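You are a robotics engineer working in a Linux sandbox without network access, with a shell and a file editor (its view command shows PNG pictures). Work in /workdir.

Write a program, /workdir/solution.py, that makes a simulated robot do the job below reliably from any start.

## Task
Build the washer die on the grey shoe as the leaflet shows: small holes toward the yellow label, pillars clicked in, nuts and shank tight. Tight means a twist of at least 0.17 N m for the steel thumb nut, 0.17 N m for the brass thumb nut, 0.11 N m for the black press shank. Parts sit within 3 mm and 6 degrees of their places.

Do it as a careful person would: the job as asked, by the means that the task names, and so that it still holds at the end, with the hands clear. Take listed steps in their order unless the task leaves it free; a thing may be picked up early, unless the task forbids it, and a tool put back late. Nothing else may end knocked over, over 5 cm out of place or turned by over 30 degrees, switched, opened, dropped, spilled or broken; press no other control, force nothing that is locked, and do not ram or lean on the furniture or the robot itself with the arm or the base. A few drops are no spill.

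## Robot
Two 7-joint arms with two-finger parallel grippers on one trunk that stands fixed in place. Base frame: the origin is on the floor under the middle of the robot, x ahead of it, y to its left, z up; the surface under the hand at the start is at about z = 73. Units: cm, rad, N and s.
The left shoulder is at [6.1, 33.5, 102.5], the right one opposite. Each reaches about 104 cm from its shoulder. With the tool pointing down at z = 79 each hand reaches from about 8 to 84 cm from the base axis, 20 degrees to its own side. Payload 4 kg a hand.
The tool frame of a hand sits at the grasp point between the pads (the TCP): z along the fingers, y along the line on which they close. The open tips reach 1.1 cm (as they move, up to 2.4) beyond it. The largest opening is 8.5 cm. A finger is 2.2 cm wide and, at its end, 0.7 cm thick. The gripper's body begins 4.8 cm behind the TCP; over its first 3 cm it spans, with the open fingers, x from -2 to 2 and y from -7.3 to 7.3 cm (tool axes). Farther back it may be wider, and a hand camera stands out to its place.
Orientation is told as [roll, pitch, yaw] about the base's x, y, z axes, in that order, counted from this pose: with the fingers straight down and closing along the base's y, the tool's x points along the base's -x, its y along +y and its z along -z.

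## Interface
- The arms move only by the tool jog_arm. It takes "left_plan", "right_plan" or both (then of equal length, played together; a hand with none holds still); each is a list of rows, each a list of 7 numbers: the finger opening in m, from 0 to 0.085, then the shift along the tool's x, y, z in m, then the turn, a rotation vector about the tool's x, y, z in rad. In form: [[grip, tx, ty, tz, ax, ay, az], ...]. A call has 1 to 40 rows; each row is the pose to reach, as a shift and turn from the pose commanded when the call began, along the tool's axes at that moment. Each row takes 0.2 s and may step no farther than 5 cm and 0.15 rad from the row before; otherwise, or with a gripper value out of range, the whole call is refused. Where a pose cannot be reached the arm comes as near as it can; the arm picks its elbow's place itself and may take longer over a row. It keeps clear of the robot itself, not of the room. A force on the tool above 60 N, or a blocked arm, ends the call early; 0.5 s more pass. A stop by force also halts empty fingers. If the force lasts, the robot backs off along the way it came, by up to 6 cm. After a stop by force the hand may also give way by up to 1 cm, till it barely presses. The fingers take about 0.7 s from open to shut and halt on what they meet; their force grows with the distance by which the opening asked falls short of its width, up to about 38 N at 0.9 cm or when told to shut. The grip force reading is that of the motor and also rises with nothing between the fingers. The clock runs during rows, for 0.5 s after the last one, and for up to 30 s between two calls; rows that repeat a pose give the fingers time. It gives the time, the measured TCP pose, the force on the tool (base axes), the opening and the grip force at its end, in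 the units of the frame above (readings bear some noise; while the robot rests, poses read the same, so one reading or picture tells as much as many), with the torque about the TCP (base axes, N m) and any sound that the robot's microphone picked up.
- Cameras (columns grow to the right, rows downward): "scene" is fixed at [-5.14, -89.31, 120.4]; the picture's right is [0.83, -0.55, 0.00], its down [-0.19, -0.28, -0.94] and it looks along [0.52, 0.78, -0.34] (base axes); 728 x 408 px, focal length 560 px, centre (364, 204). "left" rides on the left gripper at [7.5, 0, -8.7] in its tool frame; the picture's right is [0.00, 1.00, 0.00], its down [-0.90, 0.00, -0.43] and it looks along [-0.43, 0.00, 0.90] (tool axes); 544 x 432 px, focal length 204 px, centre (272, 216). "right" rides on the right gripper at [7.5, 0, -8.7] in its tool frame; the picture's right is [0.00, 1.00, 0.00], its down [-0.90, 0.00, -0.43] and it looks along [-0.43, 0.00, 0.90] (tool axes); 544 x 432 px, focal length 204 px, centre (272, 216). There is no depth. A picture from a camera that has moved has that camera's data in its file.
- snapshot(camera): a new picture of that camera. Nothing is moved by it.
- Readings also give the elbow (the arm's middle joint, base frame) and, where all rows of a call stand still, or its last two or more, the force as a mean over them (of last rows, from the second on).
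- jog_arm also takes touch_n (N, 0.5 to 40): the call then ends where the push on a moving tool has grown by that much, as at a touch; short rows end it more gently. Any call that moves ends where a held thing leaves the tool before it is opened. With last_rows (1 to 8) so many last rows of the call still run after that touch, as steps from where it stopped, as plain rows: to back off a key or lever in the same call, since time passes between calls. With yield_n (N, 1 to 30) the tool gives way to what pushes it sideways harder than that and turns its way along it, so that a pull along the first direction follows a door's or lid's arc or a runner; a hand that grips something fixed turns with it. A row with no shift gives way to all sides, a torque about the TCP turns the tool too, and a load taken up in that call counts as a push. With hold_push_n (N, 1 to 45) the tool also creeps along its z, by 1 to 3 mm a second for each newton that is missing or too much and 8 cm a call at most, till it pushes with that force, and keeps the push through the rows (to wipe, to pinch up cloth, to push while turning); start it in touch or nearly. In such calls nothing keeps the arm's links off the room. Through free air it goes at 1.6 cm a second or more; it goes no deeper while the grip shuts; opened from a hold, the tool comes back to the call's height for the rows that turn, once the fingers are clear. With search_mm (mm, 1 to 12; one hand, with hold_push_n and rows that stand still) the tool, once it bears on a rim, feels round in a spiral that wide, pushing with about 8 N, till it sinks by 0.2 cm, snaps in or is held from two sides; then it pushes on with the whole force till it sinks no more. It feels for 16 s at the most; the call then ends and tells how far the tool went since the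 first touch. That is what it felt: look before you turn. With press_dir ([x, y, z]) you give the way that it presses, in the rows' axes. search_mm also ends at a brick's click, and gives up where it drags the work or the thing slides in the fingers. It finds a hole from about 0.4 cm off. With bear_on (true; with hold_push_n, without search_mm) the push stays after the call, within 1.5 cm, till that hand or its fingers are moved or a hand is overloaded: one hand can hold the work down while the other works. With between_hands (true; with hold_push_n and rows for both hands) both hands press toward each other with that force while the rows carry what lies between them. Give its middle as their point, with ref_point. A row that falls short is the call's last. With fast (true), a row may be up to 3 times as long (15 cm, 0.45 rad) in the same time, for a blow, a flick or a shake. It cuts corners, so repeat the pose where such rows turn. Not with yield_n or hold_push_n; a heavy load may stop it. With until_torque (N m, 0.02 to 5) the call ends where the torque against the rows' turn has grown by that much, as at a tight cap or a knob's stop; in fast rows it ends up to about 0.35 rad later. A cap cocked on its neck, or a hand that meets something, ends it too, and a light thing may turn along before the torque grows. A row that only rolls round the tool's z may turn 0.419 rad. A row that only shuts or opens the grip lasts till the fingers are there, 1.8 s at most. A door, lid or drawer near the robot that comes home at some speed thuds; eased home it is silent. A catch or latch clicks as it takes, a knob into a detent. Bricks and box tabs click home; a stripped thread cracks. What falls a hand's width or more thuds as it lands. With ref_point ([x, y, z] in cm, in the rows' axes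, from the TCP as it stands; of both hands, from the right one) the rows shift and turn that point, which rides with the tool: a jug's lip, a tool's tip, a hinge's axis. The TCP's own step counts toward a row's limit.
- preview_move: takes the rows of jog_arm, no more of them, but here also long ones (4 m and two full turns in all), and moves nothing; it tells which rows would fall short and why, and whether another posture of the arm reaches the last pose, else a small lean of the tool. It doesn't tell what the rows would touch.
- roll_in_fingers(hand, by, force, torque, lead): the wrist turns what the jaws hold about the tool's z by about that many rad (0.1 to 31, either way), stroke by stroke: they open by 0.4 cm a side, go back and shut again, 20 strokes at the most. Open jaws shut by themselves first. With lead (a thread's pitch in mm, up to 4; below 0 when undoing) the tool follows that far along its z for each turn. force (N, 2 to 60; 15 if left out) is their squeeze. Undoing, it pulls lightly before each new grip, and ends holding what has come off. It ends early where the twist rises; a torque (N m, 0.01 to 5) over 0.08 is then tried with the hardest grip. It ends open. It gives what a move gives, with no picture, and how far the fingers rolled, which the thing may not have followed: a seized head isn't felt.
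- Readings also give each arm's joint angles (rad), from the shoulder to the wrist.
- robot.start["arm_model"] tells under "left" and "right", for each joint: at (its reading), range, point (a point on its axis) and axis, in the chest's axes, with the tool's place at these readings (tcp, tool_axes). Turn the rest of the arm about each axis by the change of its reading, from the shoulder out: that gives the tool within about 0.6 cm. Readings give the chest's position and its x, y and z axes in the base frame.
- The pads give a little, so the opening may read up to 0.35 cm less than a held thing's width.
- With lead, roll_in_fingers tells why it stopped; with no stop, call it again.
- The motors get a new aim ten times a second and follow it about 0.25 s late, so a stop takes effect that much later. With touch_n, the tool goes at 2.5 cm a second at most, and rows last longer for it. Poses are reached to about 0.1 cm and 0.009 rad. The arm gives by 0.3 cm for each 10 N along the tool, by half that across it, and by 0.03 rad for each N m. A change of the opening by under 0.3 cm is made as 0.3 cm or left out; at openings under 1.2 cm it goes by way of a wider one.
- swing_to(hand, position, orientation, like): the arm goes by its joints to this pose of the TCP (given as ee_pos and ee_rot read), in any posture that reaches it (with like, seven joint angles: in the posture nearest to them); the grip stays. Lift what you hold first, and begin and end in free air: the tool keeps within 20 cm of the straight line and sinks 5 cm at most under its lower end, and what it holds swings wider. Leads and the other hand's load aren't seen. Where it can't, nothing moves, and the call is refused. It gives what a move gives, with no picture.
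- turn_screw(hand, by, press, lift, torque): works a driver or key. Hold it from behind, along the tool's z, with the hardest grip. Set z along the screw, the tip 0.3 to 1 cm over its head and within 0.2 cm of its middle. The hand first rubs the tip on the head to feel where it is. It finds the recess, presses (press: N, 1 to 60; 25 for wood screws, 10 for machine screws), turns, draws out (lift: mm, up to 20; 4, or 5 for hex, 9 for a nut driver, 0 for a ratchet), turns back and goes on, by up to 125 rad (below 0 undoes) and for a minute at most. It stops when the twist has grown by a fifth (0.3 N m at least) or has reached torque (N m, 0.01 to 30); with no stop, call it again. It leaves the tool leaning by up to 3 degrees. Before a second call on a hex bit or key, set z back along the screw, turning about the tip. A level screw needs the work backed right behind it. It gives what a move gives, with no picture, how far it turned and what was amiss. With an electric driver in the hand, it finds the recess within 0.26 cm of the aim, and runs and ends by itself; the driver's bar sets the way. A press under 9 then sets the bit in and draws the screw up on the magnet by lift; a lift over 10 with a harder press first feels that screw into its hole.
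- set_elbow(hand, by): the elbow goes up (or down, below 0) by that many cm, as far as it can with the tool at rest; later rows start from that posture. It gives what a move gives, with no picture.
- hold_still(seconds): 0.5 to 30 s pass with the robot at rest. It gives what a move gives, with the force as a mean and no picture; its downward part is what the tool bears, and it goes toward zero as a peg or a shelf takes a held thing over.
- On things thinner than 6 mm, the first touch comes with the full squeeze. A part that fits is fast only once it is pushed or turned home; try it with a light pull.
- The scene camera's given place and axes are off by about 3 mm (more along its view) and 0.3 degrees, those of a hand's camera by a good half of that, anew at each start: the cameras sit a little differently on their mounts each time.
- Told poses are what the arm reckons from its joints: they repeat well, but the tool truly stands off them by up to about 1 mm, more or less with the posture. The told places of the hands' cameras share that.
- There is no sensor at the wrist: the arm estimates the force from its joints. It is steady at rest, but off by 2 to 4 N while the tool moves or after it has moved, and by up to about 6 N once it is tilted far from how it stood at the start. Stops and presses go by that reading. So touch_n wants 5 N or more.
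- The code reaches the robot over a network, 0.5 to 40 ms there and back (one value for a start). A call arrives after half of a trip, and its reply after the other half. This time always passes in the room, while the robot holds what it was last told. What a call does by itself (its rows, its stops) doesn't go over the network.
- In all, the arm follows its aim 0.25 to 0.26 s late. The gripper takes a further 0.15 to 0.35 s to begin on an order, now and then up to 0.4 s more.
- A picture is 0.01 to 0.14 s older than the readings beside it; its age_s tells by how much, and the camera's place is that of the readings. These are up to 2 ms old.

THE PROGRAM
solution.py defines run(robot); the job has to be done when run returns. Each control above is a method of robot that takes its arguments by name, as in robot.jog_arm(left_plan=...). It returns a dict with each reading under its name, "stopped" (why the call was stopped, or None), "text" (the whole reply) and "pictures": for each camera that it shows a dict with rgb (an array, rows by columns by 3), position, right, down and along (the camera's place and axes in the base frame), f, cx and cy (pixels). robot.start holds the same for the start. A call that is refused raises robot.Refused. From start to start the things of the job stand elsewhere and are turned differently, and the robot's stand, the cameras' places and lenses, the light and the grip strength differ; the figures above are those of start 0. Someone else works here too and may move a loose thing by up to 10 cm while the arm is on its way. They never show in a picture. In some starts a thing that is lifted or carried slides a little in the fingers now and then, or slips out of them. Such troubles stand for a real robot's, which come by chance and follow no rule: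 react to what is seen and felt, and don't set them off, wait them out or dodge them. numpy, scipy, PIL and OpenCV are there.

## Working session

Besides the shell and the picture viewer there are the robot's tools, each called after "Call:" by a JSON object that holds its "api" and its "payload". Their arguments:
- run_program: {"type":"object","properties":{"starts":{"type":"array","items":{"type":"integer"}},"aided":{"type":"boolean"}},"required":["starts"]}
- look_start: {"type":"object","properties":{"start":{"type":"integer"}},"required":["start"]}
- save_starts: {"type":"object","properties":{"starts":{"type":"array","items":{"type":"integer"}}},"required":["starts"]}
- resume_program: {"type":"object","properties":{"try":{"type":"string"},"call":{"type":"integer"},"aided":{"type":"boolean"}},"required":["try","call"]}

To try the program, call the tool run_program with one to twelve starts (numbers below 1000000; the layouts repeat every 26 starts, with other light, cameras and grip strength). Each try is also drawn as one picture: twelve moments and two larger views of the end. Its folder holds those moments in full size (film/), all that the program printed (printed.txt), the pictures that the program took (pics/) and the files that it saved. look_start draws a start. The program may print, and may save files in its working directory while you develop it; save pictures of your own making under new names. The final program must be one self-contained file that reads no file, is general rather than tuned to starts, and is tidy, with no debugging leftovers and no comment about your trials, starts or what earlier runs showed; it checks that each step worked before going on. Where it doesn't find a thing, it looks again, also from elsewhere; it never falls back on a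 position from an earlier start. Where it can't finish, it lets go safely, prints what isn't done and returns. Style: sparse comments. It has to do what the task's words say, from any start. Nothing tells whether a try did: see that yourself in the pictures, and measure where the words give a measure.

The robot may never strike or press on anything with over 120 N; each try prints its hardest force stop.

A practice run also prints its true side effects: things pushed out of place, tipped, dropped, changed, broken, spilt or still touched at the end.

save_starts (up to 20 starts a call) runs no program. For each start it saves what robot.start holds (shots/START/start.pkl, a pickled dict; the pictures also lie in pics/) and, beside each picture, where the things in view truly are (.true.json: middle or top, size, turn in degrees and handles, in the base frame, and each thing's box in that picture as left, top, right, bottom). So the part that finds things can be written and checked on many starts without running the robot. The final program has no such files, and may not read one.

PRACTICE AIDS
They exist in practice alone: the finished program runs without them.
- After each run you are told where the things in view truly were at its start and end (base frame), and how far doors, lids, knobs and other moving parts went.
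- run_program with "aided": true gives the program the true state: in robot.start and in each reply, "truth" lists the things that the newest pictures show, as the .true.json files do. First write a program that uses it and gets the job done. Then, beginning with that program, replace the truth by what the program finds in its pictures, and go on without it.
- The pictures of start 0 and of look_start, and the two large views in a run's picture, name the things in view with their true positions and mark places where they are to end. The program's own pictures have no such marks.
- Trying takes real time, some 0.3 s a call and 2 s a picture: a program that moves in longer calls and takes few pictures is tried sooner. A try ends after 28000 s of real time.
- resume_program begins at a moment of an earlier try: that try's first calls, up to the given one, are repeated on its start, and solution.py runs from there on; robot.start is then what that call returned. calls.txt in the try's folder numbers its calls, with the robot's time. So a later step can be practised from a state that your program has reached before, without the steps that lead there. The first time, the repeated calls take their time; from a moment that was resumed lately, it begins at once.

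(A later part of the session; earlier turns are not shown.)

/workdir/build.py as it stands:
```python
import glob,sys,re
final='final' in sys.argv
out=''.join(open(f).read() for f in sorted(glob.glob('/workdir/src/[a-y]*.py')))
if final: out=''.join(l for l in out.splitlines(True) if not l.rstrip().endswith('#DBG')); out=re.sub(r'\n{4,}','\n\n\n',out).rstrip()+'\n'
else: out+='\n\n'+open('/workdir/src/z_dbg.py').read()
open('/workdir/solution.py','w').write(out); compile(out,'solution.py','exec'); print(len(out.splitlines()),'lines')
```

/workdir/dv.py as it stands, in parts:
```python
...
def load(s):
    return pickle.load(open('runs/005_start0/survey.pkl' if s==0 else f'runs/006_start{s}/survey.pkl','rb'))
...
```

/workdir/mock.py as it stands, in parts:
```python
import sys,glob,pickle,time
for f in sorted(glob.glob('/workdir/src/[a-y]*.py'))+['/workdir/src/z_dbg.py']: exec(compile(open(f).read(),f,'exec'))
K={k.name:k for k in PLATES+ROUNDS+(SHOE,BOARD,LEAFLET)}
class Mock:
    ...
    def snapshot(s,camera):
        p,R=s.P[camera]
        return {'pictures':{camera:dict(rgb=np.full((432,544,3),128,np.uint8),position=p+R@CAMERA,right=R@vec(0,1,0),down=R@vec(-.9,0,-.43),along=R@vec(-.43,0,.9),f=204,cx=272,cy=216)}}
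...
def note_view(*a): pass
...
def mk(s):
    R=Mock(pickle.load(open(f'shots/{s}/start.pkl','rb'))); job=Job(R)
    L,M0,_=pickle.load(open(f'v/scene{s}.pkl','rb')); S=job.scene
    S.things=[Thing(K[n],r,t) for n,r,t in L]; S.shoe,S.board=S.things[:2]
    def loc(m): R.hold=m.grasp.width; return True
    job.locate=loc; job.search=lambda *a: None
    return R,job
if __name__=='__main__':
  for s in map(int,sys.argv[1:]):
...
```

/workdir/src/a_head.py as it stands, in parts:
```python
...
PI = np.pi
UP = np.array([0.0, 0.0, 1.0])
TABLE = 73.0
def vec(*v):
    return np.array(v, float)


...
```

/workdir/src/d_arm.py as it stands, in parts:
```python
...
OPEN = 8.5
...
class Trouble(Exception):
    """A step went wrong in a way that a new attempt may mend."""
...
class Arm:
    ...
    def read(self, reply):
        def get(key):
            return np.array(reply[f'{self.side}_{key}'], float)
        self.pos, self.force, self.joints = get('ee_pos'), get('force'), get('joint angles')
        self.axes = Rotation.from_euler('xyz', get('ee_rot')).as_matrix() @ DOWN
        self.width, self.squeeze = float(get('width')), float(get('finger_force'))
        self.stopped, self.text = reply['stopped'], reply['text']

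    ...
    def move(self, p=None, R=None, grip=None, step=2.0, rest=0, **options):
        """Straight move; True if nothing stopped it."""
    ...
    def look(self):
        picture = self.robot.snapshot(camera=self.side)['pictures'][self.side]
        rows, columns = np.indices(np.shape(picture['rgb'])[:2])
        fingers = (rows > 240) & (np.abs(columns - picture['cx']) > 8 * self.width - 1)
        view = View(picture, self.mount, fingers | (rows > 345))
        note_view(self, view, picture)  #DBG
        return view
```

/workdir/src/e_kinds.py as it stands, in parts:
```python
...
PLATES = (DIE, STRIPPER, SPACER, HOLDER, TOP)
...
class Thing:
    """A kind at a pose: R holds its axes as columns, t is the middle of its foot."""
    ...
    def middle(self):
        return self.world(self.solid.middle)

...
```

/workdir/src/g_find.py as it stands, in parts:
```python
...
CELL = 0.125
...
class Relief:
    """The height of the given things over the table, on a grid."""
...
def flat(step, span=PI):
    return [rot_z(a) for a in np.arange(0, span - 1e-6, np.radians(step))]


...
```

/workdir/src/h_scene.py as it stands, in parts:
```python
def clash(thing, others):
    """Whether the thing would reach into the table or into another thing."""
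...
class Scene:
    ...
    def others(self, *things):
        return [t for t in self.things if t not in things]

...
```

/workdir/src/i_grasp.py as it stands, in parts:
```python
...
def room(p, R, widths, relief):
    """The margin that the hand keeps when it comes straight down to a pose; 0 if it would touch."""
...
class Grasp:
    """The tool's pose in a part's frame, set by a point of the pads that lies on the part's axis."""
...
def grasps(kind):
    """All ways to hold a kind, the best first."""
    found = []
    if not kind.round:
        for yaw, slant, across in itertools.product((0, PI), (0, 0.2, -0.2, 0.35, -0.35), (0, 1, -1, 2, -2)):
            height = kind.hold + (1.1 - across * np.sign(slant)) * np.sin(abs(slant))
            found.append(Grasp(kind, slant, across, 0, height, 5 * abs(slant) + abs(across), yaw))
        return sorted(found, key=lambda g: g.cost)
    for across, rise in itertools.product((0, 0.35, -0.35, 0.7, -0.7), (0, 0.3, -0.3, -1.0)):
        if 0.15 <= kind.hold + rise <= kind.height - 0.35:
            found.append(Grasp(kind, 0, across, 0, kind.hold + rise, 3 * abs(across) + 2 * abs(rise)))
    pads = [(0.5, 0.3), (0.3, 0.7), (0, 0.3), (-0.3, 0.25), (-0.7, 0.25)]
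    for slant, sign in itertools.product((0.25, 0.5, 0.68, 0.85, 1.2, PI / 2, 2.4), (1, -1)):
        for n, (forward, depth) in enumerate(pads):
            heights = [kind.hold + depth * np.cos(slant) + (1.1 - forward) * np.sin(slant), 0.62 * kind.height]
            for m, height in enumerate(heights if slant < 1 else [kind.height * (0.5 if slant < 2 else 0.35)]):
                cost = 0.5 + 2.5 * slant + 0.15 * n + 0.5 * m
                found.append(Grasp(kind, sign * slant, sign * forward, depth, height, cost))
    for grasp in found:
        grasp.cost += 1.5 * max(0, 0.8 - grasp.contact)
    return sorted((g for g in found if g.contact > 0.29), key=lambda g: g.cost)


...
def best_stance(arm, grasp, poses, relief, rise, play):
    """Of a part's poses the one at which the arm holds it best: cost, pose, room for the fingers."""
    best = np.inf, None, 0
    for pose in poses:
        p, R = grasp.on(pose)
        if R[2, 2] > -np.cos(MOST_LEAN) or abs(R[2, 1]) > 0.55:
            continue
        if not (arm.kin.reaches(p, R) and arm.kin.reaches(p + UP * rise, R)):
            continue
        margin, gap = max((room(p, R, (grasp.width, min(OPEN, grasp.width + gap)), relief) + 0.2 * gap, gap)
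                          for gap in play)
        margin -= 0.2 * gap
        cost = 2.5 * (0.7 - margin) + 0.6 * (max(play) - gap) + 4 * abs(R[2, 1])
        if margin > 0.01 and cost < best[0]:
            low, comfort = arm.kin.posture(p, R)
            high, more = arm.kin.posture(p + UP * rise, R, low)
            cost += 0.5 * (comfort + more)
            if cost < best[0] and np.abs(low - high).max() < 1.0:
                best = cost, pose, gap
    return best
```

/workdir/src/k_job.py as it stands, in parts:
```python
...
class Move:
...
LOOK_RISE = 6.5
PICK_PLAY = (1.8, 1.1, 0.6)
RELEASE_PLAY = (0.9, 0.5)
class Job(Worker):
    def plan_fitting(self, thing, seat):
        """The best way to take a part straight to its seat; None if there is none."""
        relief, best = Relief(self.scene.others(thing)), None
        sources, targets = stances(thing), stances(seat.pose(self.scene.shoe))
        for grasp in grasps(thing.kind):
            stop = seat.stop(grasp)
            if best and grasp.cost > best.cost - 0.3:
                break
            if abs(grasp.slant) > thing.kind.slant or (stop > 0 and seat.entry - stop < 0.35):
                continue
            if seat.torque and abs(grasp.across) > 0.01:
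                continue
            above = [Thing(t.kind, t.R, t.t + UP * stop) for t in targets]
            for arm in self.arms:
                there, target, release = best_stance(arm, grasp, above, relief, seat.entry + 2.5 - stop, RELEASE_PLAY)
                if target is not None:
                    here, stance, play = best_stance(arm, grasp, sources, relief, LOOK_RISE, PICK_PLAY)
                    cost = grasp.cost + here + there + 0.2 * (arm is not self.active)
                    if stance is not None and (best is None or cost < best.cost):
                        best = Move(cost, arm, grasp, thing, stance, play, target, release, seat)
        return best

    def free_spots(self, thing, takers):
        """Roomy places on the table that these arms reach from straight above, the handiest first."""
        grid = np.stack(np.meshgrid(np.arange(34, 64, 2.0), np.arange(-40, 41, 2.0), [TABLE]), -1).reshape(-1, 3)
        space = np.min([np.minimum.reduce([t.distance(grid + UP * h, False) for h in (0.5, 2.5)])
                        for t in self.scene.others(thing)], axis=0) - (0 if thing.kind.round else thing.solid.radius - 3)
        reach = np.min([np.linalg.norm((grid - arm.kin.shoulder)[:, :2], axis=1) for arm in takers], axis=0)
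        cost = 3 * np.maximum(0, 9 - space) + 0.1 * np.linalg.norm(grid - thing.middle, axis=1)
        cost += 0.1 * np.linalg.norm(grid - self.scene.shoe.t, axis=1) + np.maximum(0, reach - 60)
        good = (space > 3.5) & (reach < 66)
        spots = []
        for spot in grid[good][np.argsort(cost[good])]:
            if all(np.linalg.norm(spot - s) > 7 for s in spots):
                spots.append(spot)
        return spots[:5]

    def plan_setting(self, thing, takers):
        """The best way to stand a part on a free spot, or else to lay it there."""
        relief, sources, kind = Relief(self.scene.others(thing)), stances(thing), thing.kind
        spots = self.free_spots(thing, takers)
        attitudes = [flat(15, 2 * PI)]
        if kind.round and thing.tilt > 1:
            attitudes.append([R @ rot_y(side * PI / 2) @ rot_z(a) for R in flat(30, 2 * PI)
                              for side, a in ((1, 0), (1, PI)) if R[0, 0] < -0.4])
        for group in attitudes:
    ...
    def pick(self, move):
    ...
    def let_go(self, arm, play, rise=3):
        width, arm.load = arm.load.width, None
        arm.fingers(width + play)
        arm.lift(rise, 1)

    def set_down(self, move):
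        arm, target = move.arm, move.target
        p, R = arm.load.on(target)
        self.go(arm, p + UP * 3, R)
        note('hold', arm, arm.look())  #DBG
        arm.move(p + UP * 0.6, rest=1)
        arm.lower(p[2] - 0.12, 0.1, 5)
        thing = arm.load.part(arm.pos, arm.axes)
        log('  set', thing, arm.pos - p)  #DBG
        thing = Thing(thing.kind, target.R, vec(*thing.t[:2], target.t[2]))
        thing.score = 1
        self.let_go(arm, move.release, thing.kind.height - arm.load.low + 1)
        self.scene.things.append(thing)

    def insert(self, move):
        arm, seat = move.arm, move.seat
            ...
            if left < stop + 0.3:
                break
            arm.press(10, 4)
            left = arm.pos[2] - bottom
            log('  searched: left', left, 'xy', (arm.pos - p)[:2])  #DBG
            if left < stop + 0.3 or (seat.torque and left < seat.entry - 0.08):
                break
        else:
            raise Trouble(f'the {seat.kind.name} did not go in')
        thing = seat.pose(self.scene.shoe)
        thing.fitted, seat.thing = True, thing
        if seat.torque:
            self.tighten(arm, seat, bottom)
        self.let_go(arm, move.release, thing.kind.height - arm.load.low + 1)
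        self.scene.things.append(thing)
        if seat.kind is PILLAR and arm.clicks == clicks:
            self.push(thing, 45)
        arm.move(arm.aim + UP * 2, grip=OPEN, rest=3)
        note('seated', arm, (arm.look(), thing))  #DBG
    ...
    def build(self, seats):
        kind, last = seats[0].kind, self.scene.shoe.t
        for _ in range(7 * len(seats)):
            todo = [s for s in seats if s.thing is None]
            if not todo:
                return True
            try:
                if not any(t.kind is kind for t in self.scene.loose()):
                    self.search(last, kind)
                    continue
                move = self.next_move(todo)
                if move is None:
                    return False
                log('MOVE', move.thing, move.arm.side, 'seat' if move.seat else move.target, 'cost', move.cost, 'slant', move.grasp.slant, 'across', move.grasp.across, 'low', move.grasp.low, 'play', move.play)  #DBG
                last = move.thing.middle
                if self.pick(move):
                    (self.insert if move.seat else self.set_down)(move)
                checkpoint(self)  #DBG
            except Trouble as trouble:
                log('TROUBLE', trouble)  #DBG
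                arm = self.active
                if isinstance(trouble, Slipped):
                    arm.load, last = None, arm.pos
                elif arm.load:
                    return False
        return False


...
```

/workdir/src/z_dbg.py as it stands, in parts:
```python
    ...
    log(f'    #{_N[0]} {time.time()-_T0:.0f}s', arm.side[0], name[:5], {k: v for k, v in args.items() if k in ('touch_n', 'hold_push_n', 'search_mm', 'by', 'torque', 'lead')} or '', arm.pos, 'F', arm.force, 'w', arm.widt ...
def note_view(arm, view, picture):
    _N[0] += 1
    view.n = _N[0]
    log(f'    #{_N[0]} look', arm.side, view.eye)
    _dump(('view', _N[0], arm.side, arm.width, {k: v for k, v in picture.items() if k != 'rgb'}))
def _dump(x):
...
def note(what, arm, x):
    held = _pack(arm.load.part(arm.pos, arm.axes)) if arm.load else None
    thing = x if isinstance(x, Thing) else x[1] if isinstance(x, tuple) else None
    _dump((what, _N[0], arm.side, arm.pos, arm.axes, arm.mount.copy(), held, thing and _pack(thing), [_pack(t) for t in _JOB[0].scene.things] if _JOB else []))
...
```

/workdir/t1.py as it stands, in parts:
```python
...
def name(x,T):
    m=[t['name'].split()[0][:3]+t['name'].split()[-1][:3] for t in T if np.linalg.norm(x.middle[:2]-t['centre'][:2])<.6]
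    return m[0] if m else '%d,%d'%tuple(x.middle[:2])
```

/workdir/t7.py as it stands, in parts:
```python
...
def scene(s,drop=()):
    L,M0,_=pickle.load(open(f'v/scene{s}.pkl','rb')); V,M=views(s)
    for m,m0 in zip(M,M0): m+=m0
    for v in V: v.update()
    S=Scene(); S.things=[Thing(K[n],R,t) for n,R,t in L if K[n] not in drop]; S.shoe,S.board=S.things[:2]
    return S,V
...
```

```bash
cd /workdir && (python3 mock.py 1 2 3 4 5 6 > v/m1.txt 2>&1 & python3 mock.py 7 8 9 10 11 12 > v/m2.txt 2>&1; wait); cat v/m1.txt v/m2.txt | grep -v "seat cost [0-2]\.[0-9]* slant 0 across 0 " | cut -c1-220
```

```text
START 1 <shoe [57.24  9.02 75.6 ] tilt 0 yaw -90.0 s 0.00> []
3s MOVE <steel thumb nut [71.46 -1.62 73.7 ] tilt 0 yaw -0.0 s 0.00> left <steel thumb nut [46.  26.  73.7] tilt 0 yaw -165.0 s 0.00> cost 1.22 slant 0.25 across 0.5 low 0.35 play 1.8
5s MOVE <steel thumb nut [ 88.57 -17.2   73.7 ] tilt 0 yaw 0.0 s 0.00> right <steel thumb nut [36.  -0.  73.7] tilt 0 yaw -135.0 s 0.00> cost 1.97 slant 0.5 across 0.5 low 0.35 play 1.8
9s MOVE <guide pillar [69.98 -9.98 78.9 ] tilt 0 yaw -1.0 s 0.00> right seat cost 1.14 slant 0.25 across 0.5 low 6.5 play 1.8
18s MOVE <die spring [ 60.83 -36.88  74.22] tilt 90 yaw 80.9 s 0.00> right <die spring [ 36. -12.  75.] tilt 0 yaw -150.0 s 0.00> cost 2.51 slant 0.68 across 0 low 2.1 play 1.8
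30s MOVE <small punch [ 77.79 -31.81  75.43] tilt 0 yaw 0.0 s 0.00> right seat cost 2.24 slant 0.25 across 0 low 3.9 play 1.8
34s MOVE <press shank [ 47.3  -33.18  74.2 ] tilt 90 yaw -164.4 s 0.00> right <press shank [ 40.   -20.    75.53] tilt 0 yaw -30.0 s 0.00> cost 4.44 slant -0.85 across 0.7 low 3.0 play 1.8
calls 377
START 2 <shoe [57.25 13.91 75.6 ] tilt 0 yaw -90.0 s 0.00> ['brass thumb nut']
37s MOVE <steel thumb nut [ 63.36 -19.84  74.6 ] tilt 0 yaw 0.0 s 0.00> right <steel thumb nut [42.  -0.  73.7] tilt 0 yaw 0.0 s 0.00> cost 0.02 slant 0 across 0 low 0.35 play 1.8
41s MOVE <guide pillar [70.21 -6.96 78.9 ] tilt 0 yaw -1.0 s 0.00> right seat cost 1.3 slant 0.25 across 0.5 low 6.5 play 1.8
65s MOVE <guide bush [ 53.15 -27.57  75.87] tilt 0 yaw -0.0 s 0.00> left seat cost 2.86 slant -0.25 across -0.5 low 1.6 play 1.8
66s MOVE <large punch [ 58.58 -36.67  75.43] tilt 0 yaw 0.0 s 0.00> right seat cost 1.94 slant 0.25 across 0.5 low 3.9 play 1.8
   NOT DONE brass thumb nut
70s MOVE <press shank [ 79.22 -20.99  74.2 ] tilt 90 yaw -106.7 s 0.00> right <press shank [42.    4.   75.53] tilt 0 yaw 135.0 s 0.00> cost 4.69 slant 0.85 across -0.7 low 3.0 play 1.1
calls 337
START 3 <shoe [57.17 -5.98 75.6 ] tilt 0 yaw -90.1 s 0.00> []
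72s MOVE <large die ring [ 76.46 -46.97  73.6 ] tilt 0 yaw -0.0 s 0.00> right <large die ring [42.   2.  73.6] tilt 0 yaw -165.0 s 0.00> cost 1.59 slant 0.25 across 0.5 low 0.55 play 1.8
83s MOVE <die spring [ 75.03 -10.57  75.  ] tilt 0 yaw 0.0 s 0.00> right seat cost 2.02 slant 0.25 across 0.5 low 2.1 play 1.8
97s MOVE <brass thumb nut [ 77.31 -30.06  73.7 ] tilt 0 yaw -0.0 s 0.00> right <brass thumb nut [ 42.  -14.   73.7] tilt 0 yaw -135.0 s 0.00> cost 1.21 slant 0.25 across 0.5 low 0.5 play 1.8
99s MOVE <brass thumb nut [ 84.48 -38.52  73.7 ] tilt 0 yaw 0.0 s 0.00> right <brass thumb nut [ 42.  -14.   73.7] tilt 0 yaw 0.0 s 0.00> cost 2.11 slant -0.25 across 0 low 0.5 play 1.8
100s MOVE <press shank [ 43.25 -28.75  74.2 ] tilt 90 yaw -120.6 s 0.00> right <press shank [ 42.   -18.    75.53] tilt 0 yaw 165.0 s 0.00> cost 3.25 slant 0.68 across 0 low 3.0 play 1.8
   !! joint/ reach right [ 41.92 -29.73  79.39] [-0.59  0.68 -0.21  2.41  1.45 -0.5  -0.15]
   !! joint/ reach right [ 42.11 -28.1   79.77] [-0.35  0.55 -0.27  2.42  1.18 -0.21 -0.36]
calls 382
START 4 <shoe [62.18 -5.98 75.6 ] tilt 0 yaw -90.1 s 0.00> []
103s MOVE <large die ring [ 78.86 -17.01  73.6 ] tilt 0 yaw 0.0 s 0.00> right <large die ring [ 42.  -16.   73.6] tilt 0 yaw 0.0 s 0.00> cost 2.47 slant -0.25 across -0.5 low 0.55 play 1.8
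104s MOVE <small die ring [ 86.4  -39.33  73.6 ] tilt 0 yaw 0.0 s 0.00> right <small die ring [ 42.  -16.   73.6] tilt 0 yaw -165.0 s 0.00> cost 2.26 slant 0.5 across 0.5 low 0.19 play 1.8
107s MOVE <steel thumb nut [ 83.94 -52.32  73.7 ] tilt 0 yaw 0.0 s 0.00> right <steel thumb nut [ 42.  -20.   73.7] tilt 0 yaw 180.0 s 0.00> cost 1.76 slant 0.5 across 0.5 low 0.35 play 1.8
108s MOVE <steel thumb nut [ 92.45 -25.38  73.7 ] tilt 0 yaw 0.0 s 0.00> right <steel thumb nut [ 42.  -16.   73.7] tilt 0 yaw -15.0 s 0.00> cost 2.29 slant -0.68 across -0.5 low 0.35 play 1.8
112s MOVE <guide pillar [ 75.03 -24.99  78.9 ] tilt 0 yaw 0.0 s 0.00> right seat cost 1.14 slant 0.25 across 0.5 low 6.5 play 1.8
123s MOVE <die spring [73.18 -5.91 75.  ] tilt 0 yaw -0.0 s 0.00> right seat cost 2.6 slant 0.25 across 0.5 low 2.1 play 1.8
133s MOVE <small punch [ 37.22 -29.7   75.43] tilt 0 yaw 0.0 s 0.00> right seat cost 2.06 slant 0.25 across 0 low 3.9 play 1.8
135s MOVE <brass thumb nut [ 82.3  -33.54  73.7 ] tilt 0 yaw 0.0 s 0.00> right <brass thumb nut [ 48.  -14.   73.7] tilt 0 yaw 150.0 s 0.00> cost 1.47 slant 0.25 across 0.5 low 0.5 play 1.8
137s MOVE <press shank [ 63.89 -47.29  75.1 ] tilt 90 yaw -31.8 s 0.00> right <press shank [ 46.74 -13.81  74.2 ] tilt 90 yaw 120.0 s 0.00> cost 4.47 slant 1.2 across 0 low 1.39 play 1.8
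138s MOVE <press shank [ 46.74 -13.81  74.2 ] tilt 90 yaw 120.0 s 1.00> left <press shank [ 48.   -12.    75.53] tilt 0 yaw 45.0 s 0.00> cost 2.6 slant 0.68 across 0 low 3.0 play 1.8
   !! joint/ reach left [39.61 17.4  91.  ] [-0.9   0.48 -1.21  2.42  0.13  0.08  1.36]
calls 441
START 5 <shoe [57.23  9.   75.6 ] tilt 0 yaw -90.0 s 0.00> ['small punch']
140s MOVE <small die ring [ 62.72 -14.15  74.5 ] tilt 0 yaw 0.0 s 0.00> right seat cost 3.08 slant 0 across -0.35 low 0.55 play 0.6
145s MOVE <guide pillar [70.   -9.98 78.9 ] tilt 0 yaw -0.9 s 0.00> right seat cost 1.14 slant 0.25 across 0.5 low 6.5 play 1.8
158s MOVE <die spring [ 46.37 -18.03  74.22] tilt 90 yaw 13.4 s 0.00> left <die spring [ 40. -10.  75.] tilt 0 yaw -165.0 s 0.00> cost 2.51 slant 0.68 across 0 low 2.1 play 1.8
177s MOVE <guide bush [ 80.6  -18.85  74.97] tilt 0 yaw -0.0 s 0.00> right seat cost 2.91 slant -0.25 across -0.5 low 1.6 play 1.8
   NOT DONE small punch
181s MOVE <press shank [ 79.08 -33.2   74.2 ] tilt 90 yaw 128.6 s 0.00> right <press shank [42.   -2.   75.53] tilt 0 yaw 165.0 s 0.00> cost 3.85 slant 0.68 across -0.7 low 3.0 play 1.8
calls 335
START 6 <shoe [57.16 -6.03 75.6 ] tilt 0 yaw -90.0 s 0.00> []
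206s MOVE <brass thumb nut [ 78.49 -46.25  73.7 ] tilt 0 yaw -0.0 s 0.00> right <brass thumb nut [ 42.  -18.   73.7] tilt 0 yaw 165.0 s 0.00> cost 1.22 slant 0.25 across 0.5 low 0.5 play 1.8
207s MOVE <press shank [ 42.49 -31.83  74.2 ] tilt 90 yaw -116.1 s 0.00> right <press shank [ 40.   -28.    75.53] tilt 0 yaw 180.0 s 0.00> cost 3.5 slant 0.68 across 0 low 3.0 play 1.8
calls 351
START 7 <shoe [62.21  9.08 75.6 ] tilt 0 yaw -89.9 s 0.00> []
2s MOVE <brass thumb nut [52.52 -6.8  73.7 ] tilt 0 yaw -0.0 s 0.00> left <brass thumb nut [46.  -6.  73.7] tilt 0 yaw 30.0 s 0.00> cost 0.01 slant 0 across 0 low 0.5 play 1.8
   NOT DONE large die ring
4s MOVE <small die ring [80.79 11.37 73.6 ] tilt 0 yaw -0.0 s 0.00> left <small die ring [50.  26.  73.6] tilt 0 yaw -165.0 s 0.00> cost 2.12 slant 0.25 across 0.5 low 0.55 play 1.8
10s MOVE <guide pillar [ 74.99 -14.93  78.9 ] tilt 0 yaw -0.8 s 0.00> right seat cost 1.36 slant 0.25 across 0.5 low 6.5 play 1.8
11s MOVE <guide pillar [74.96 -9.87 78.9 ] tilt 0 yaw -1.8 s 0.00> right seat cost 1.38 slant 0.25 across 0.5 low 6.5 play 1.8
19s MOVE <die spring [ 88.84 -22.51  75.  ] tilt 0 yaw -0.0 s 0.00> right seat cost 2.74 slant -0.5 across -0.5 low 2.1 play 1.8
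32s MOVE <large punch [ 81.06 -21.5   75.43] tilt 0 yaw -0.0 s 0.00> right seat cost 2.11 slant -0.25 across -0.5 low 3.9 play 1.8
36s MOVE <brass thumb nut [ 59.99 -40.29  73.7 ] tilt 0 yaw -0.0 s 0.00> right <brass thumb nut [ 46.  -10.   73.7] tilt 0 yaw 0.0 s 0.00> cost 0.02 slant 0 across 0 low 0.5 play 1.8
37s MOVE <press shank [ 85.08 -11.44  74.2 ] tilt 90 yaw -8.1 s 0.00> left <press shank [48.    4.   75.53] tilt 0 yaw 60.0 s 0.00> cost 2.52 slant 0.68 across 0 low 3.0 play 1.8
calls 360
START 8 <shoe [62.24 -0.97 75.6 ] tilt 0 yaw -90.0 s 0.00> []
39s MOVE <large die ring [ 95.68 -34.12  73.6 ] tilt 0 yaw -0.0 s 0.00> right <large die ring [48.  -4.  73.6] tilt 0 yaw 150.0 s 0.00> cost 3.2 slant 0.68 across 0.5 low 0.55 play 1.8
40s MOVE <small die ring [ 83.86 -42.85  73.6 ] tilt 0 yaw 0.0 s 0.00> right <small die ring [48.  -4.  73.6] tilt 0 yaw -165.0 s 0.00> cost 2.77 slant 0.25 across 0 low 0.18 play 1.8
43s MOVE <steel thumb nut [79.53 -5.73 73.7 ] tilt 0 yaw -0.0 s 0.00> right <steel thumb nut [48.  -4.  73.7] tilt 0 yaw -165.0 s 0.00> cost 2.31 slant 0.25 across 0 low 0.35 play 1.8
47s MOVE <guide pillar [ 75.04 -20.    78.9 ] tilt 0 yaw -0.1 s 0.00> right seat cost 1.14 slant 0.25 across 0.5 low 6.5 play 1.8
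48s MOVE <guide pillar [ 75.07 -25.02  78.9 ] tilt 0 yaw 0.3 s 0.00> right seat cost 1.14 slant 0.25 across 0.5 low 6.5 play 1.8
53s MOVE <die spring [ 73.57 -12.59  75.  ] tilt 0 yaw 0.0 s 0.00> right seat cost 2.02 slant 0.25 across 0.5 low 2.1 play 1.8
54s MOVE <die spring [72.12 -5.52 75.  ] tilt 0 yaw -0.0 s 0.00> right seat cost 2.02 slant -0.25 across -0.5 low 2.1 play 1.8
73s MOVE <guide bush [ 74.49 -46.17  74.97] tilt 0 yaw -0.0 s 0.00> right seat cost 2.59 slant 0.25 across 0.5 low 1.6 play 1.8
73s MOVE <punch plate [76.42 24.73 75.1 ] tilt 0 yaw -89.9 s 0.00> left <punch plate [48.  38.  75.1] tilt 0 yaw -150.0 s 0.00> cost 1.86 slant 0.2 across 0 low 0.2 play 1.1
77s MOVE <large punch [ 88.01 -32.26  75.43] tilt 0 yaw 0.0 s 0.00> right <large punch [48.   -4.   75.42] tilt 0 yaw -90.0 s 0.00> cost 2.59 slant 0.5 across 0.5 low 3.9 play 1.8
82s MOVE <press shank [ 49.02 -36.58  74.2 ] tilt 90 yaw -75.5 s 0.00> right <press shank [ 46.   -30.    75.53] tilt 0 yaw 150.0 s 0.00> cost 2.51 slant 0.68 across 0 low 3.0 play 1.8
calls 399
START 9 <shoe [57.25  4.01 75.6 ] tilt 0 yaw -90.0 s 0.00> []
113s MOVE <guide bush [ 79.1  -15.32  74.97] tilt 0 yaw 0.0 s 0.00> right seat cost 3.42 slant 0.5 across 0.5 low 1.6 play 1.8
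115s MOVE <small punch [70.81 -3.96 75.42] tilt 0 yaw -0.0 s 0.00> right seat cost 2.04 slant 0.25 across 0 low 3.9 play 1.8
118s MOVE <brass thumb nut [72.77 -8.42 73.7 ] tilt 0 yaw -0.0 s 0.00> right <brass thumb nut [42.  -0.  73.7] tilt 0 yaw -135.0 s 0.00> cost 1.21 slant 0.25 across 0.5 low 0.5 play 1.8
119s MOVE <press shank [ 71.39 -44.81  74.2 ] tilt 90 yaw -52.8 s 0.00> right <press shank [42.   -8.   75.53] tilt 0 yaw 165.0 s 0.00> cost 3.85 slant 0.68 across -0.7 low 3.0 play 1.8
calls 344
START 10 <shoe [62.21  9.03 75.6 ] tilt 0 yaw -90.0 s 0.00> ['press shank']
121s MOVE <large die ring [ 62.67 -28.61  74.5 ] tilt 0 yaw -0.0 s 0.00> right seat cost 2.96 slant 0 across 0.7 low 0.55 play 1.8
122s MOVE <small die ring [49.95 -4.1  73.6 ] tilt 0 yaw -0.0 s 0.00> right seat cost 2.94 slant 0 across 0.35 low 0.55 play 1.8
124s MOVE <steel thumb nut [ 89.46 -12.61  73.7 ] tilt 0 yaw -0.0 s 0.00> right <steel thumb nut [48.   8.  73.7] tilt 0 yaw -15.0 s 0.00> cost 2.17 slant -0.5 across -0.5 low 0.35 play 1.8
127s MOVE <guide pillar [ 74.98 -14.99  78.9 ] tilt 0 yaw -0.3 s 0.00> right seat cost 1.36 slant 0.25 across 0.5 low 6.5 play 1.8
128s MOVE <guide pillar [74.97 -9.98 78.9 ] tilt 0 yaw -0.4 s 0.00> right seat cost 1.38 slant 0.25 across 0.5 low 6.5 play 1.8
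137s MOVE <die spring [70.58  1.51 75.  ] tilt 0 yaw -0.0 s 0.00> right seat cost 2.02 slant -0.25 across -0.5 low 2.1 play 1.8
140s MOVE <die spring [57.26 -4.47 74.22] tilt 90 yaw 81.2 s 0.00> right <die spring [48.  8. 75.] tilt 0 yaw 135.0 s 0.00> cost 3.54 slant 0.68 across -0.3 low 2.1 play 1.8
160s MOVE <guide bush [ 48.3  -39.66  74.97] tilt 0 yaw 0.0 s 0.00> right seat cost 2.97 slant -0.25 across -0.5 low 1.6 play 1.8
164s MOVE <brass thumb nut [ 84.46 -14.16  73.7 ] tilt 0 yaw 0.0 s 0.00> right <brass thumb nut [48.   2.  73.7] tilt 0 yaw -75.0 s 0.00> cost 1.91 slant 0.5 across 0.5 low 0.5 play 1.8
   NOT DONE press shank
calls 359
START 11 <shoe [57.22  4.03 75.6 ] tilt 0 yaw -89.9 s 0.00> []
166s MOVE <large die ring [ 82.47 -17.03  73.6 ] tilt 0 yaw 0.0 s 0.00> right <large die ring [40.  -8.  73.6] tilt 0 yaw 15.0 s 0.00> cost 2.02 slant -0.25 across -0.5 low 0.55 play 1.8
195s MOVE <guide bush [ 75.52 -12.42  74.96] tilt 0 yaw 0.0 s 0.00> right seat cost 2.59 slant -0.25 across -0.5 low 1.6 play 1.8
   NOT DONE punch plate
   NOT DONE top plate
200s MOVE <press shank [ 79.3  -37.28  74.2 ] tilt 90 yaw 137.4 s 0.00> right <press shank [42.   -8.   75.53] tilt 0 yaw 165.0 s 0.00> cost 3.85 slant 0.68 across -0.7 low 3.0 play 1.8
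calls 305
START 12 <shoe [57.2 -1.  75.6] tilt 0 yaw -90.0 s 0.00> []
   NOT DONE die plate
Traceback (most recent call last):
  File "/workdir/mock.py", line 46, in <module>
    if not job.build(seats): print('   NOT DONE',seats[0].kind.name); job.active.load=None
                                                                      ^^^^^^^^^^^^^^^
AttributeError: 'NoneType' object has no attribute 'load' and no __dict__ for setting new attributes
```

```bash
cd /workdir && cat > t8.py <<'EOF'
from mock import *
import mock
def plot(S,path,c=None,half=None):
    r=Relief(S.things); g=r.grids[0]
    im=np.clip((g-TABLE)*40,0,255).astype(np.uint8); im=cv2.applyColorMap(np.where(g>TABLE,np.maximum(im,30),0).astype(np.uint8),cv2.COLORMAP_TURBO)
    im=np.ascontiguousarray(im.transpose(1,0,2)[::-1,::-1])
    for t in S.things:
        i=((t.middle[:2]-r.LOW)/CELL); cv2.putText(im,t.kind.name.split()[0][:3]+t.kind.name.split()[-1][:3],(int(1359-i[1]),int(879-i[0])),0,.4,(255,255,255))
    return im[80:760,180:1200]
if __name__=='__main__':
    ims=[plot(mk(s)[1].scene,None) for s in map(int,sys.argv[1:])]
    cv2.imwrite('v/a.png',np.vstack(ims))
    for s in map(int,sys.argv[1:]): print(*[t for t in mk(s)[1].scene.things if t.kind in PLATES or t.tilt>.1],sep='\n')
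EOF
python3 t8.py 7 11 12
```

```text
<leaflet [92.58 18.54 86.21] tilt 28 yaw 0.6 s 0.00>
<top plate [63.57 37.45 73.6 ] tilt 0 yaw -98.2 s 0.00>
<stripper plate [48.44 44.57 73.5 ] tilt 0 yaw 84.5 s 0.00>
<die plate [53.25 30.2  73.6 ] tilt 0 yaw -94.6 s 0.00>
<spacer plate [74.02 15.13 73.4 ] tilt 0 yaw 72.9 s 0.00>
<punch plate [75.73 37.51 75.1 ] tilt 0 yaw -96.1 s 0.00>
<large die ring [63.37 -3.23 73.97] tilt 33 yaw 0.3 s 0.00>
<press shank [ 85.08 -11.44  74.2 ] tilt 90 yaw -8.1 s 0.00>
<leaflet [85.   12.13 86.21] tilt 28 yaw 1.9 s 0.00>
<top plate [61.6  30.24 73.6 ] tilt 0 yaw -90.0 s 0.00>
<punch plate [68.77 33.48 75.1 ] tilt 0 yaw 89.8 s 0.00>
<stripper plate [47.56 34.91 73.5 ] tilt 0 yaw -42.7 s 0.00>
<die plate [38.25  8.14 73.6 ] tilt 0 yaw -60.7 s 0.00>
<spacer plate [68.57  8.58 73.4 ] tilt 0 yaw 113.8 s 0.00>
<press shank [ 79.3  -37.28  74.2 ] tilt 90 yaw 137.4 s 0.00>
<leaflet [88.54  4.72 86.21] tilt 28 yaw 4.9 s 0.00>
<top plate [58.58 24.84 73.6 ] tilt 0 yaw 85.3 s 0.00>
<die plate [66.06  7.32 73.6 ] tilt 0 yaw 104.2 s 0.00>
<stripper plate [51.04 42.55 73.5 ] tilt 0 yaw -133.0 s 0.00>
<punch plate [69.74 24.92 75.1 ] tilt 0 yaw -94.0 s 0.00>
<spacer plate [42.65 14.64 73.4 ] tilt 0 yaw -54.8 s 0.00>
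<press shank [ 77.11 -44.26  74.2 ] tilt 90 yaw 138.0 s 0.00>
```

View /workdir/v/a.png

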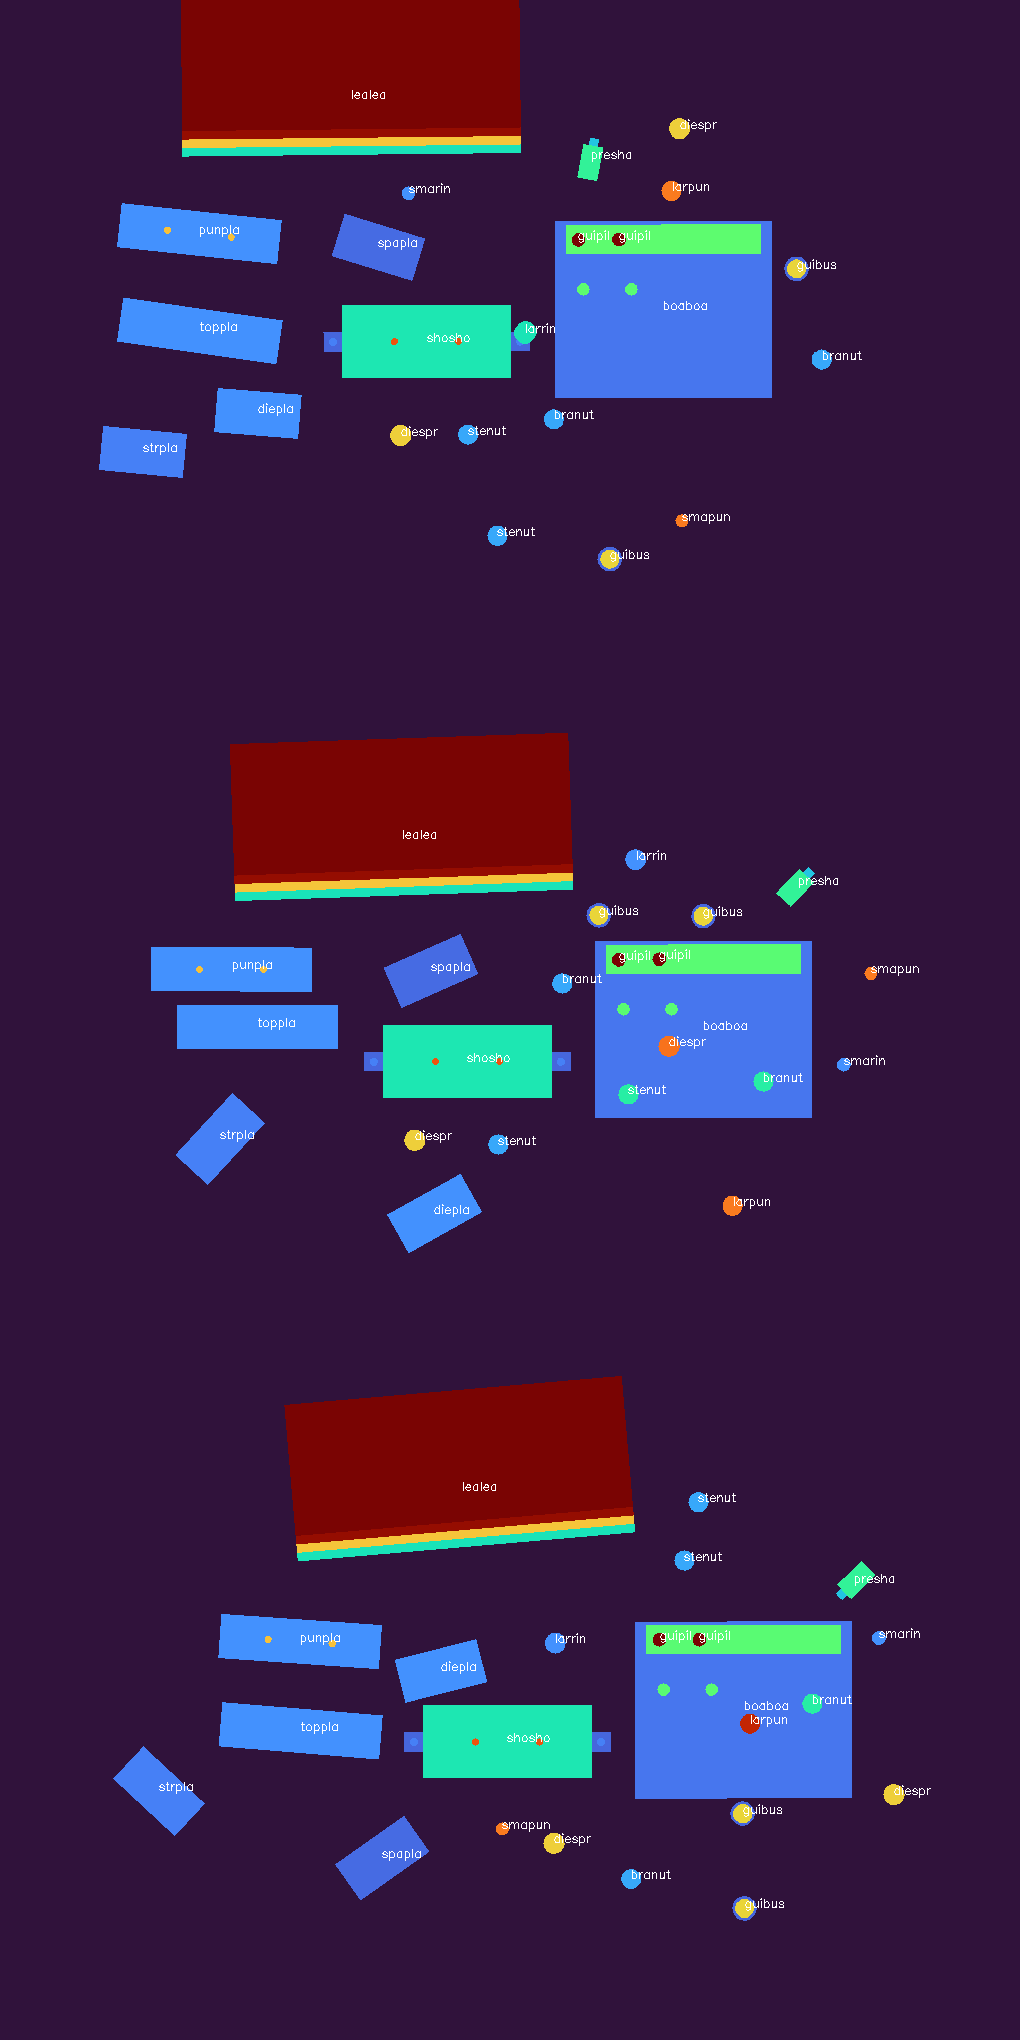

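```bash
cd /workdir && python3 - <<'EOF'
import re
def sub(f,a,b):
    s=open(f).read(); assert s.count(a)==1,(f,a,s.count(a)); open(f,'w').write(s.replace(a,b))
sub('src/i_grasp.py','''        margin, gap = max((room(p, R, (grasp.width, min(OPEN, grasp.width + gap)), relief) + 0.2 * gap, gap)
                          for gap in play)
        margin -= 0.2 * gap
        cost = 2.5 * (0.7 - margin) + 0.6 * (max(play) - gap) + 4 * abs(R[2, 1])
        if margin > 0.01 and cost < best[0]:
''','''        cost, gap = np.inf, 0
        for wider in play:
            margin = room(p, R, (grasp.width, min(OPEN, grasp.width + wider)), relief)
            if margin:
                cost, gap = min((cost, gap), (2.5 * (0.7 - margin) + 0.6 * (play[0] - wider) + 4 * abs(R[2, 1]), wider))
            if margin == 0.7:
                break
        if cost < best[0]:
''')
sub('src/i_grasp.py','''            found.append(Grasp(kind, slant, across, 0, height, 5 * abs(slant) + abs(across), yaw))
''','''            found.append(Grasp(kind, slant, across, 0, height, 5 * abs(slant) + abs(across), yaw))
            if not slant:
                found.append(Grasp(kind, 0, across, 0, kind.height - 0.48, 1.5 + abs(across), yaw))
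''')
sub('src/k_job.py','''                here, stance, play = best_stance(arm, grasp, sources, relief, LOOK_RISE, PICK_PLAY)
                for n, spot in enumerate(spots if stance is not None else ()):
                    poses = [Thing(kind, R, spot - UP * (kind.solid.points @ R[2]).min()) for R in group]
                    poses = poses if kind.round else [t for t in poses if not clash(t, self.scene.others(thing))]
                    there, target, release = best_stance(arm, grasp, poses, relief, 4, RELEASE_PLAY)
                    cost = grasp.cost + here + there + 0.3 * n
                    if target is not None:
                        if best is None or cost < best.cost:
                            best = Move(cost, arm, grasp, thing, stance, play, target, release)
                        break
            if best:
                return best
        return None
''','''                here, stance, play = best_stance(arm, grasp, sources, relief, LOOK_RISE, PICK_PLAY)
                if stance is not None:
                    there, target, release = self.best_spot(arm, grasp, thing, group, spots, relief)
                    cost = grasp.cost + here + there
                    if target is not None and (best is None or cost < best.cost):
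                        best = Move(cost, arm, grasp, thing, stance, play, target, release)
            if best:
                return best
        return None

    def best_spot(self, arm, grasp, thing, attitudes, spots, relief):
        kind = thing.kind
        for n, spot in enumerate(spots):
            poses = [Thing(kind, R, spot - UP * (kind.solid.points @ R[2]).min()) for R in attitudes]
            poses = poses if kind.round else [t for t in poses if not clash(t, self.scene.others(thing))]
            cost, target, release = best_stance(arm, grasp, poses, relief, 4, RELEASE_PLAY)
            if target is not None:
                return cost + 0.3 * n, target, release
        return np.inf, None, 0

    def put_aside(self, arm):
        """Stands what the arm holds on a free spot."""
        part = arm.load.part(arm.pos, arm.axes)
        _, target, release = self.best_spot(arm, arm.load, part, flat(15, 2 * PI), self.free_spots(part, [arm]),
                                            Relief(self.scene.things))
        if target is None:
            raise Trouble(f'there is no place for the {part.kind.name}')
        self.set_down(arm, target, release)
''')
sub('src/k_job.py','''    def set_down(self, move):
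        arm, target = move.arm, move.target
''','''    def set_down(self, arm, target, release):
''')
sub('src/k_job.py','''self.let_go(arm, move.release, thing.kind.height - arm.load.low + 1)
        self.scene.things.append(thing)

    def insert''','''self.let_go(arm, release, thing.kind.height - arm.load.low + 1)
        self.scene.things.append(thing)

    def insert''')
sub('src/k_job.py','''        else:
            raise Trouble(f'the {seat.kind.name} did not go in')
''','''        else:
            note('stuck', arm, arm.look())  #DBG
            arm.move(vec(*arm.aim[:2], bottom + seat.entry + 2.5), step=0.5)
            raise Trouble(f'the {seat.kind.name} did not go in')
''')
sub('src/k_job.py','''                if self.pick(move):
                    (self.insert if move.seat else self.set_down)(move)
''','''                if self.pick(move):
                    if move.seat:
                        self.insert(move)
                    else:
                        self.set_down(move.arm, move.target, move.release)
''')
sub('src/k_job.py','''                elif arm.load:
                    return False
''','''                elif arm.load:
                    self.put_aside(arm)
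''')
sub('src/k_job.py','for _ in range(7 * len(seats)):','for _ in range(3 + 3 * len(seats)):')
sub('src/d_arm.py','''        picture = self.robot.snapshot(camera=self.side)['pictures'][self.side]
''','''        reply = self.robot.snapshot(camera=self.side)
        picture = reply['pictures'][self.side]
''')
sub('src/d_arm.py','note_view(self, view, picture)','note_view(self, view, reply)')
sub('src/z_dbg.py','''def note_view(arm, view, picture):
''','''def note_view(arm, view, reply):
    picture = reply['pictures'][arm.side]
''')
sub('src/z_dbg.py',"if k != 'rgb'}))","if k != 'rgb'}, reply.get('truth'), arm.pos, arm.axes))")
EOF
python3 mock.py 7 11 12 | grep -v "seat cost [0-2]\.[0-9]* slant 0 across 0 " | cut -c1-220; python3 build.py
```

```text
START 7 <shoe [62.21  9.08 75.6 ] tilt 0 yaw -89.9 s 0.00> []
1s MOVE <brass thumb nut [52.52 -6.8  73.7 ] tilt 0 yaw -0.0 s 0.00> left <brass thumb nut [46.  -6.  73.7] tilt 0 yaw 30.0 s 0.00> cost 0.01 slant 0 across 0 low 0.5 play 1.8
   NOT DONE large die ring
3s MOVE <small die ring [80.79 11.37 73.6 ] tilt 0 yaw -0.0 s 0.00> left <small die ring [50.  26.  73.6] tilt 0 yaw -165.0 s 0.00> cost 2.12 slant 0.25 across 0.5 low 0.55 play 1.8
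7s MOVE <guide pillar [ 74.99 -14.93  78.9 ] tilt 0 yaw -0.8 s 0.00> right seat cost 1.36 slant 0.25 across 0.5 low 6.5 play 1.8
8s MOVE <guide pillar [74.96 -9.87 78.9 ] tilt 0 yaw -1.8 s 0.00> right seat cost 1.38 slant 0.25 across 0.5 low 6.5 play 1.8
13s MOVE <die spring [ 88.84 -22.51  75.  ] tilt 0 yaw -0.0 s 0.00> right seat cost 2.74 slant -0.5 across -0.5 low 2.1 play 1.8
22s MOVE <large punch [ 81.06 -21.5   75.43] tilt 0 yaw -0.0 s 0.00> right seat cost 2.11 slant -0.25 across -0.5 low 3.9 play 1.8
25s MOVE <brass thumb nut [ 59.99 -40.29  73.7 ] tilt 0 yaw -0.0 s 0.00> right <brass thumb nut [ 46.  -10.   73.7] tilt 0 yaw 0.0 s 0.00> cost 0.02 slant 0 across 0 low 0.5 play 1.8
25s MOVE <press shank [ 85.08 -11.44  74.2 ] tilt 90 yaw -8.1 s 0.00> left <press shank [48.    4.   75.53] tilt 0 yaw 60.0 s 0.00> cost 2.52 slant 0.68 across 0 low 3.0 play 1.8
calls 360
START 11 <shoe [57.22  4.03 75.6 ] tilt 0 yaw -89.9 s 0.00> []
27s MOVE <large die ring [ 82.47 -17.03  73.6 ] tilt 0 yaw 0.0 s 0.00> right <large die ring [40.  -8.  73.6] tilt 0 yaw 15.0 s 0.00> cost 2.02 slant -0.25 across -0.5 low 0.55 play 1.8
48s MOVE <guide bush [ 75.52 -12.42  74.96] tilt 0 yaw 0.0 s 0.00> right seat cost 2.59 slant -0.25 across -0.5 low 1.6 play 1.8
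52s MOVE <press shank [ 79.3  -37.28  74.2 ] tilt 90 yaw 137.4 s 0.00> right <press shank [42.   -8.   75.53] tilt 0 yaw 165.0 s 0.00> cost 3.85 slant 0.68 across -0.7 low 3.0 play 1.8
calls 338
START 12 <shoe [57.2 -1.  75.6] tilt 0 yaw -90.0 s 0.00> []
53s MOVE <die plate [66.06  7.32 73.6 ] tilt 0 yaw 104.2 s 0.00> left seat cost 4.39 slant 0 across -2 low 0.2 play 0.6
55s MOVE <steel thumb nut [ 79.87 -23.12  73.7 ] tilt 0 yaw -0.0 s 0.00> right <steel thumb nut [36.  -0.  73.7] tilt 0 yaw -150.0 s 0.00> cost 1.28 slant 0.25 across 0.5 low 0.35 play 1.8
56s MOVE <steel thumb nut [ 87.16 -24.87  73.7 ] tilt 0 yaw -0.0 s 0.00> right <steel thumb nut [36.  -0.  73.7] tilt 0 yaw -135.0 s 0.00> cost 1.76 slant 0.5 across 0.5 low 0.35 play 1.8
74s MOVE <press shank [ 77.11 -44.26  74.2 ] tilt 90 yaw 138.0 s 0.00> right <press shank [40.74 -9.81 74.2 ] tilt 90 yaw 120.0 s 0.00> cost 5.51 slant 1.57 across 0.5 low 1.92 play 1.8
75s MOVE <press shank [40.74 -9.81 74.2 ] tilt 90 yaw 120.0 s 1.00> right <press shank [42.   -8.   75.53] tilt 0 yaw 150.0 s 0.00> cost 2.84 slant 0.68 across 0 low 3.0 play 1.8
calls 384
1700 lines
```

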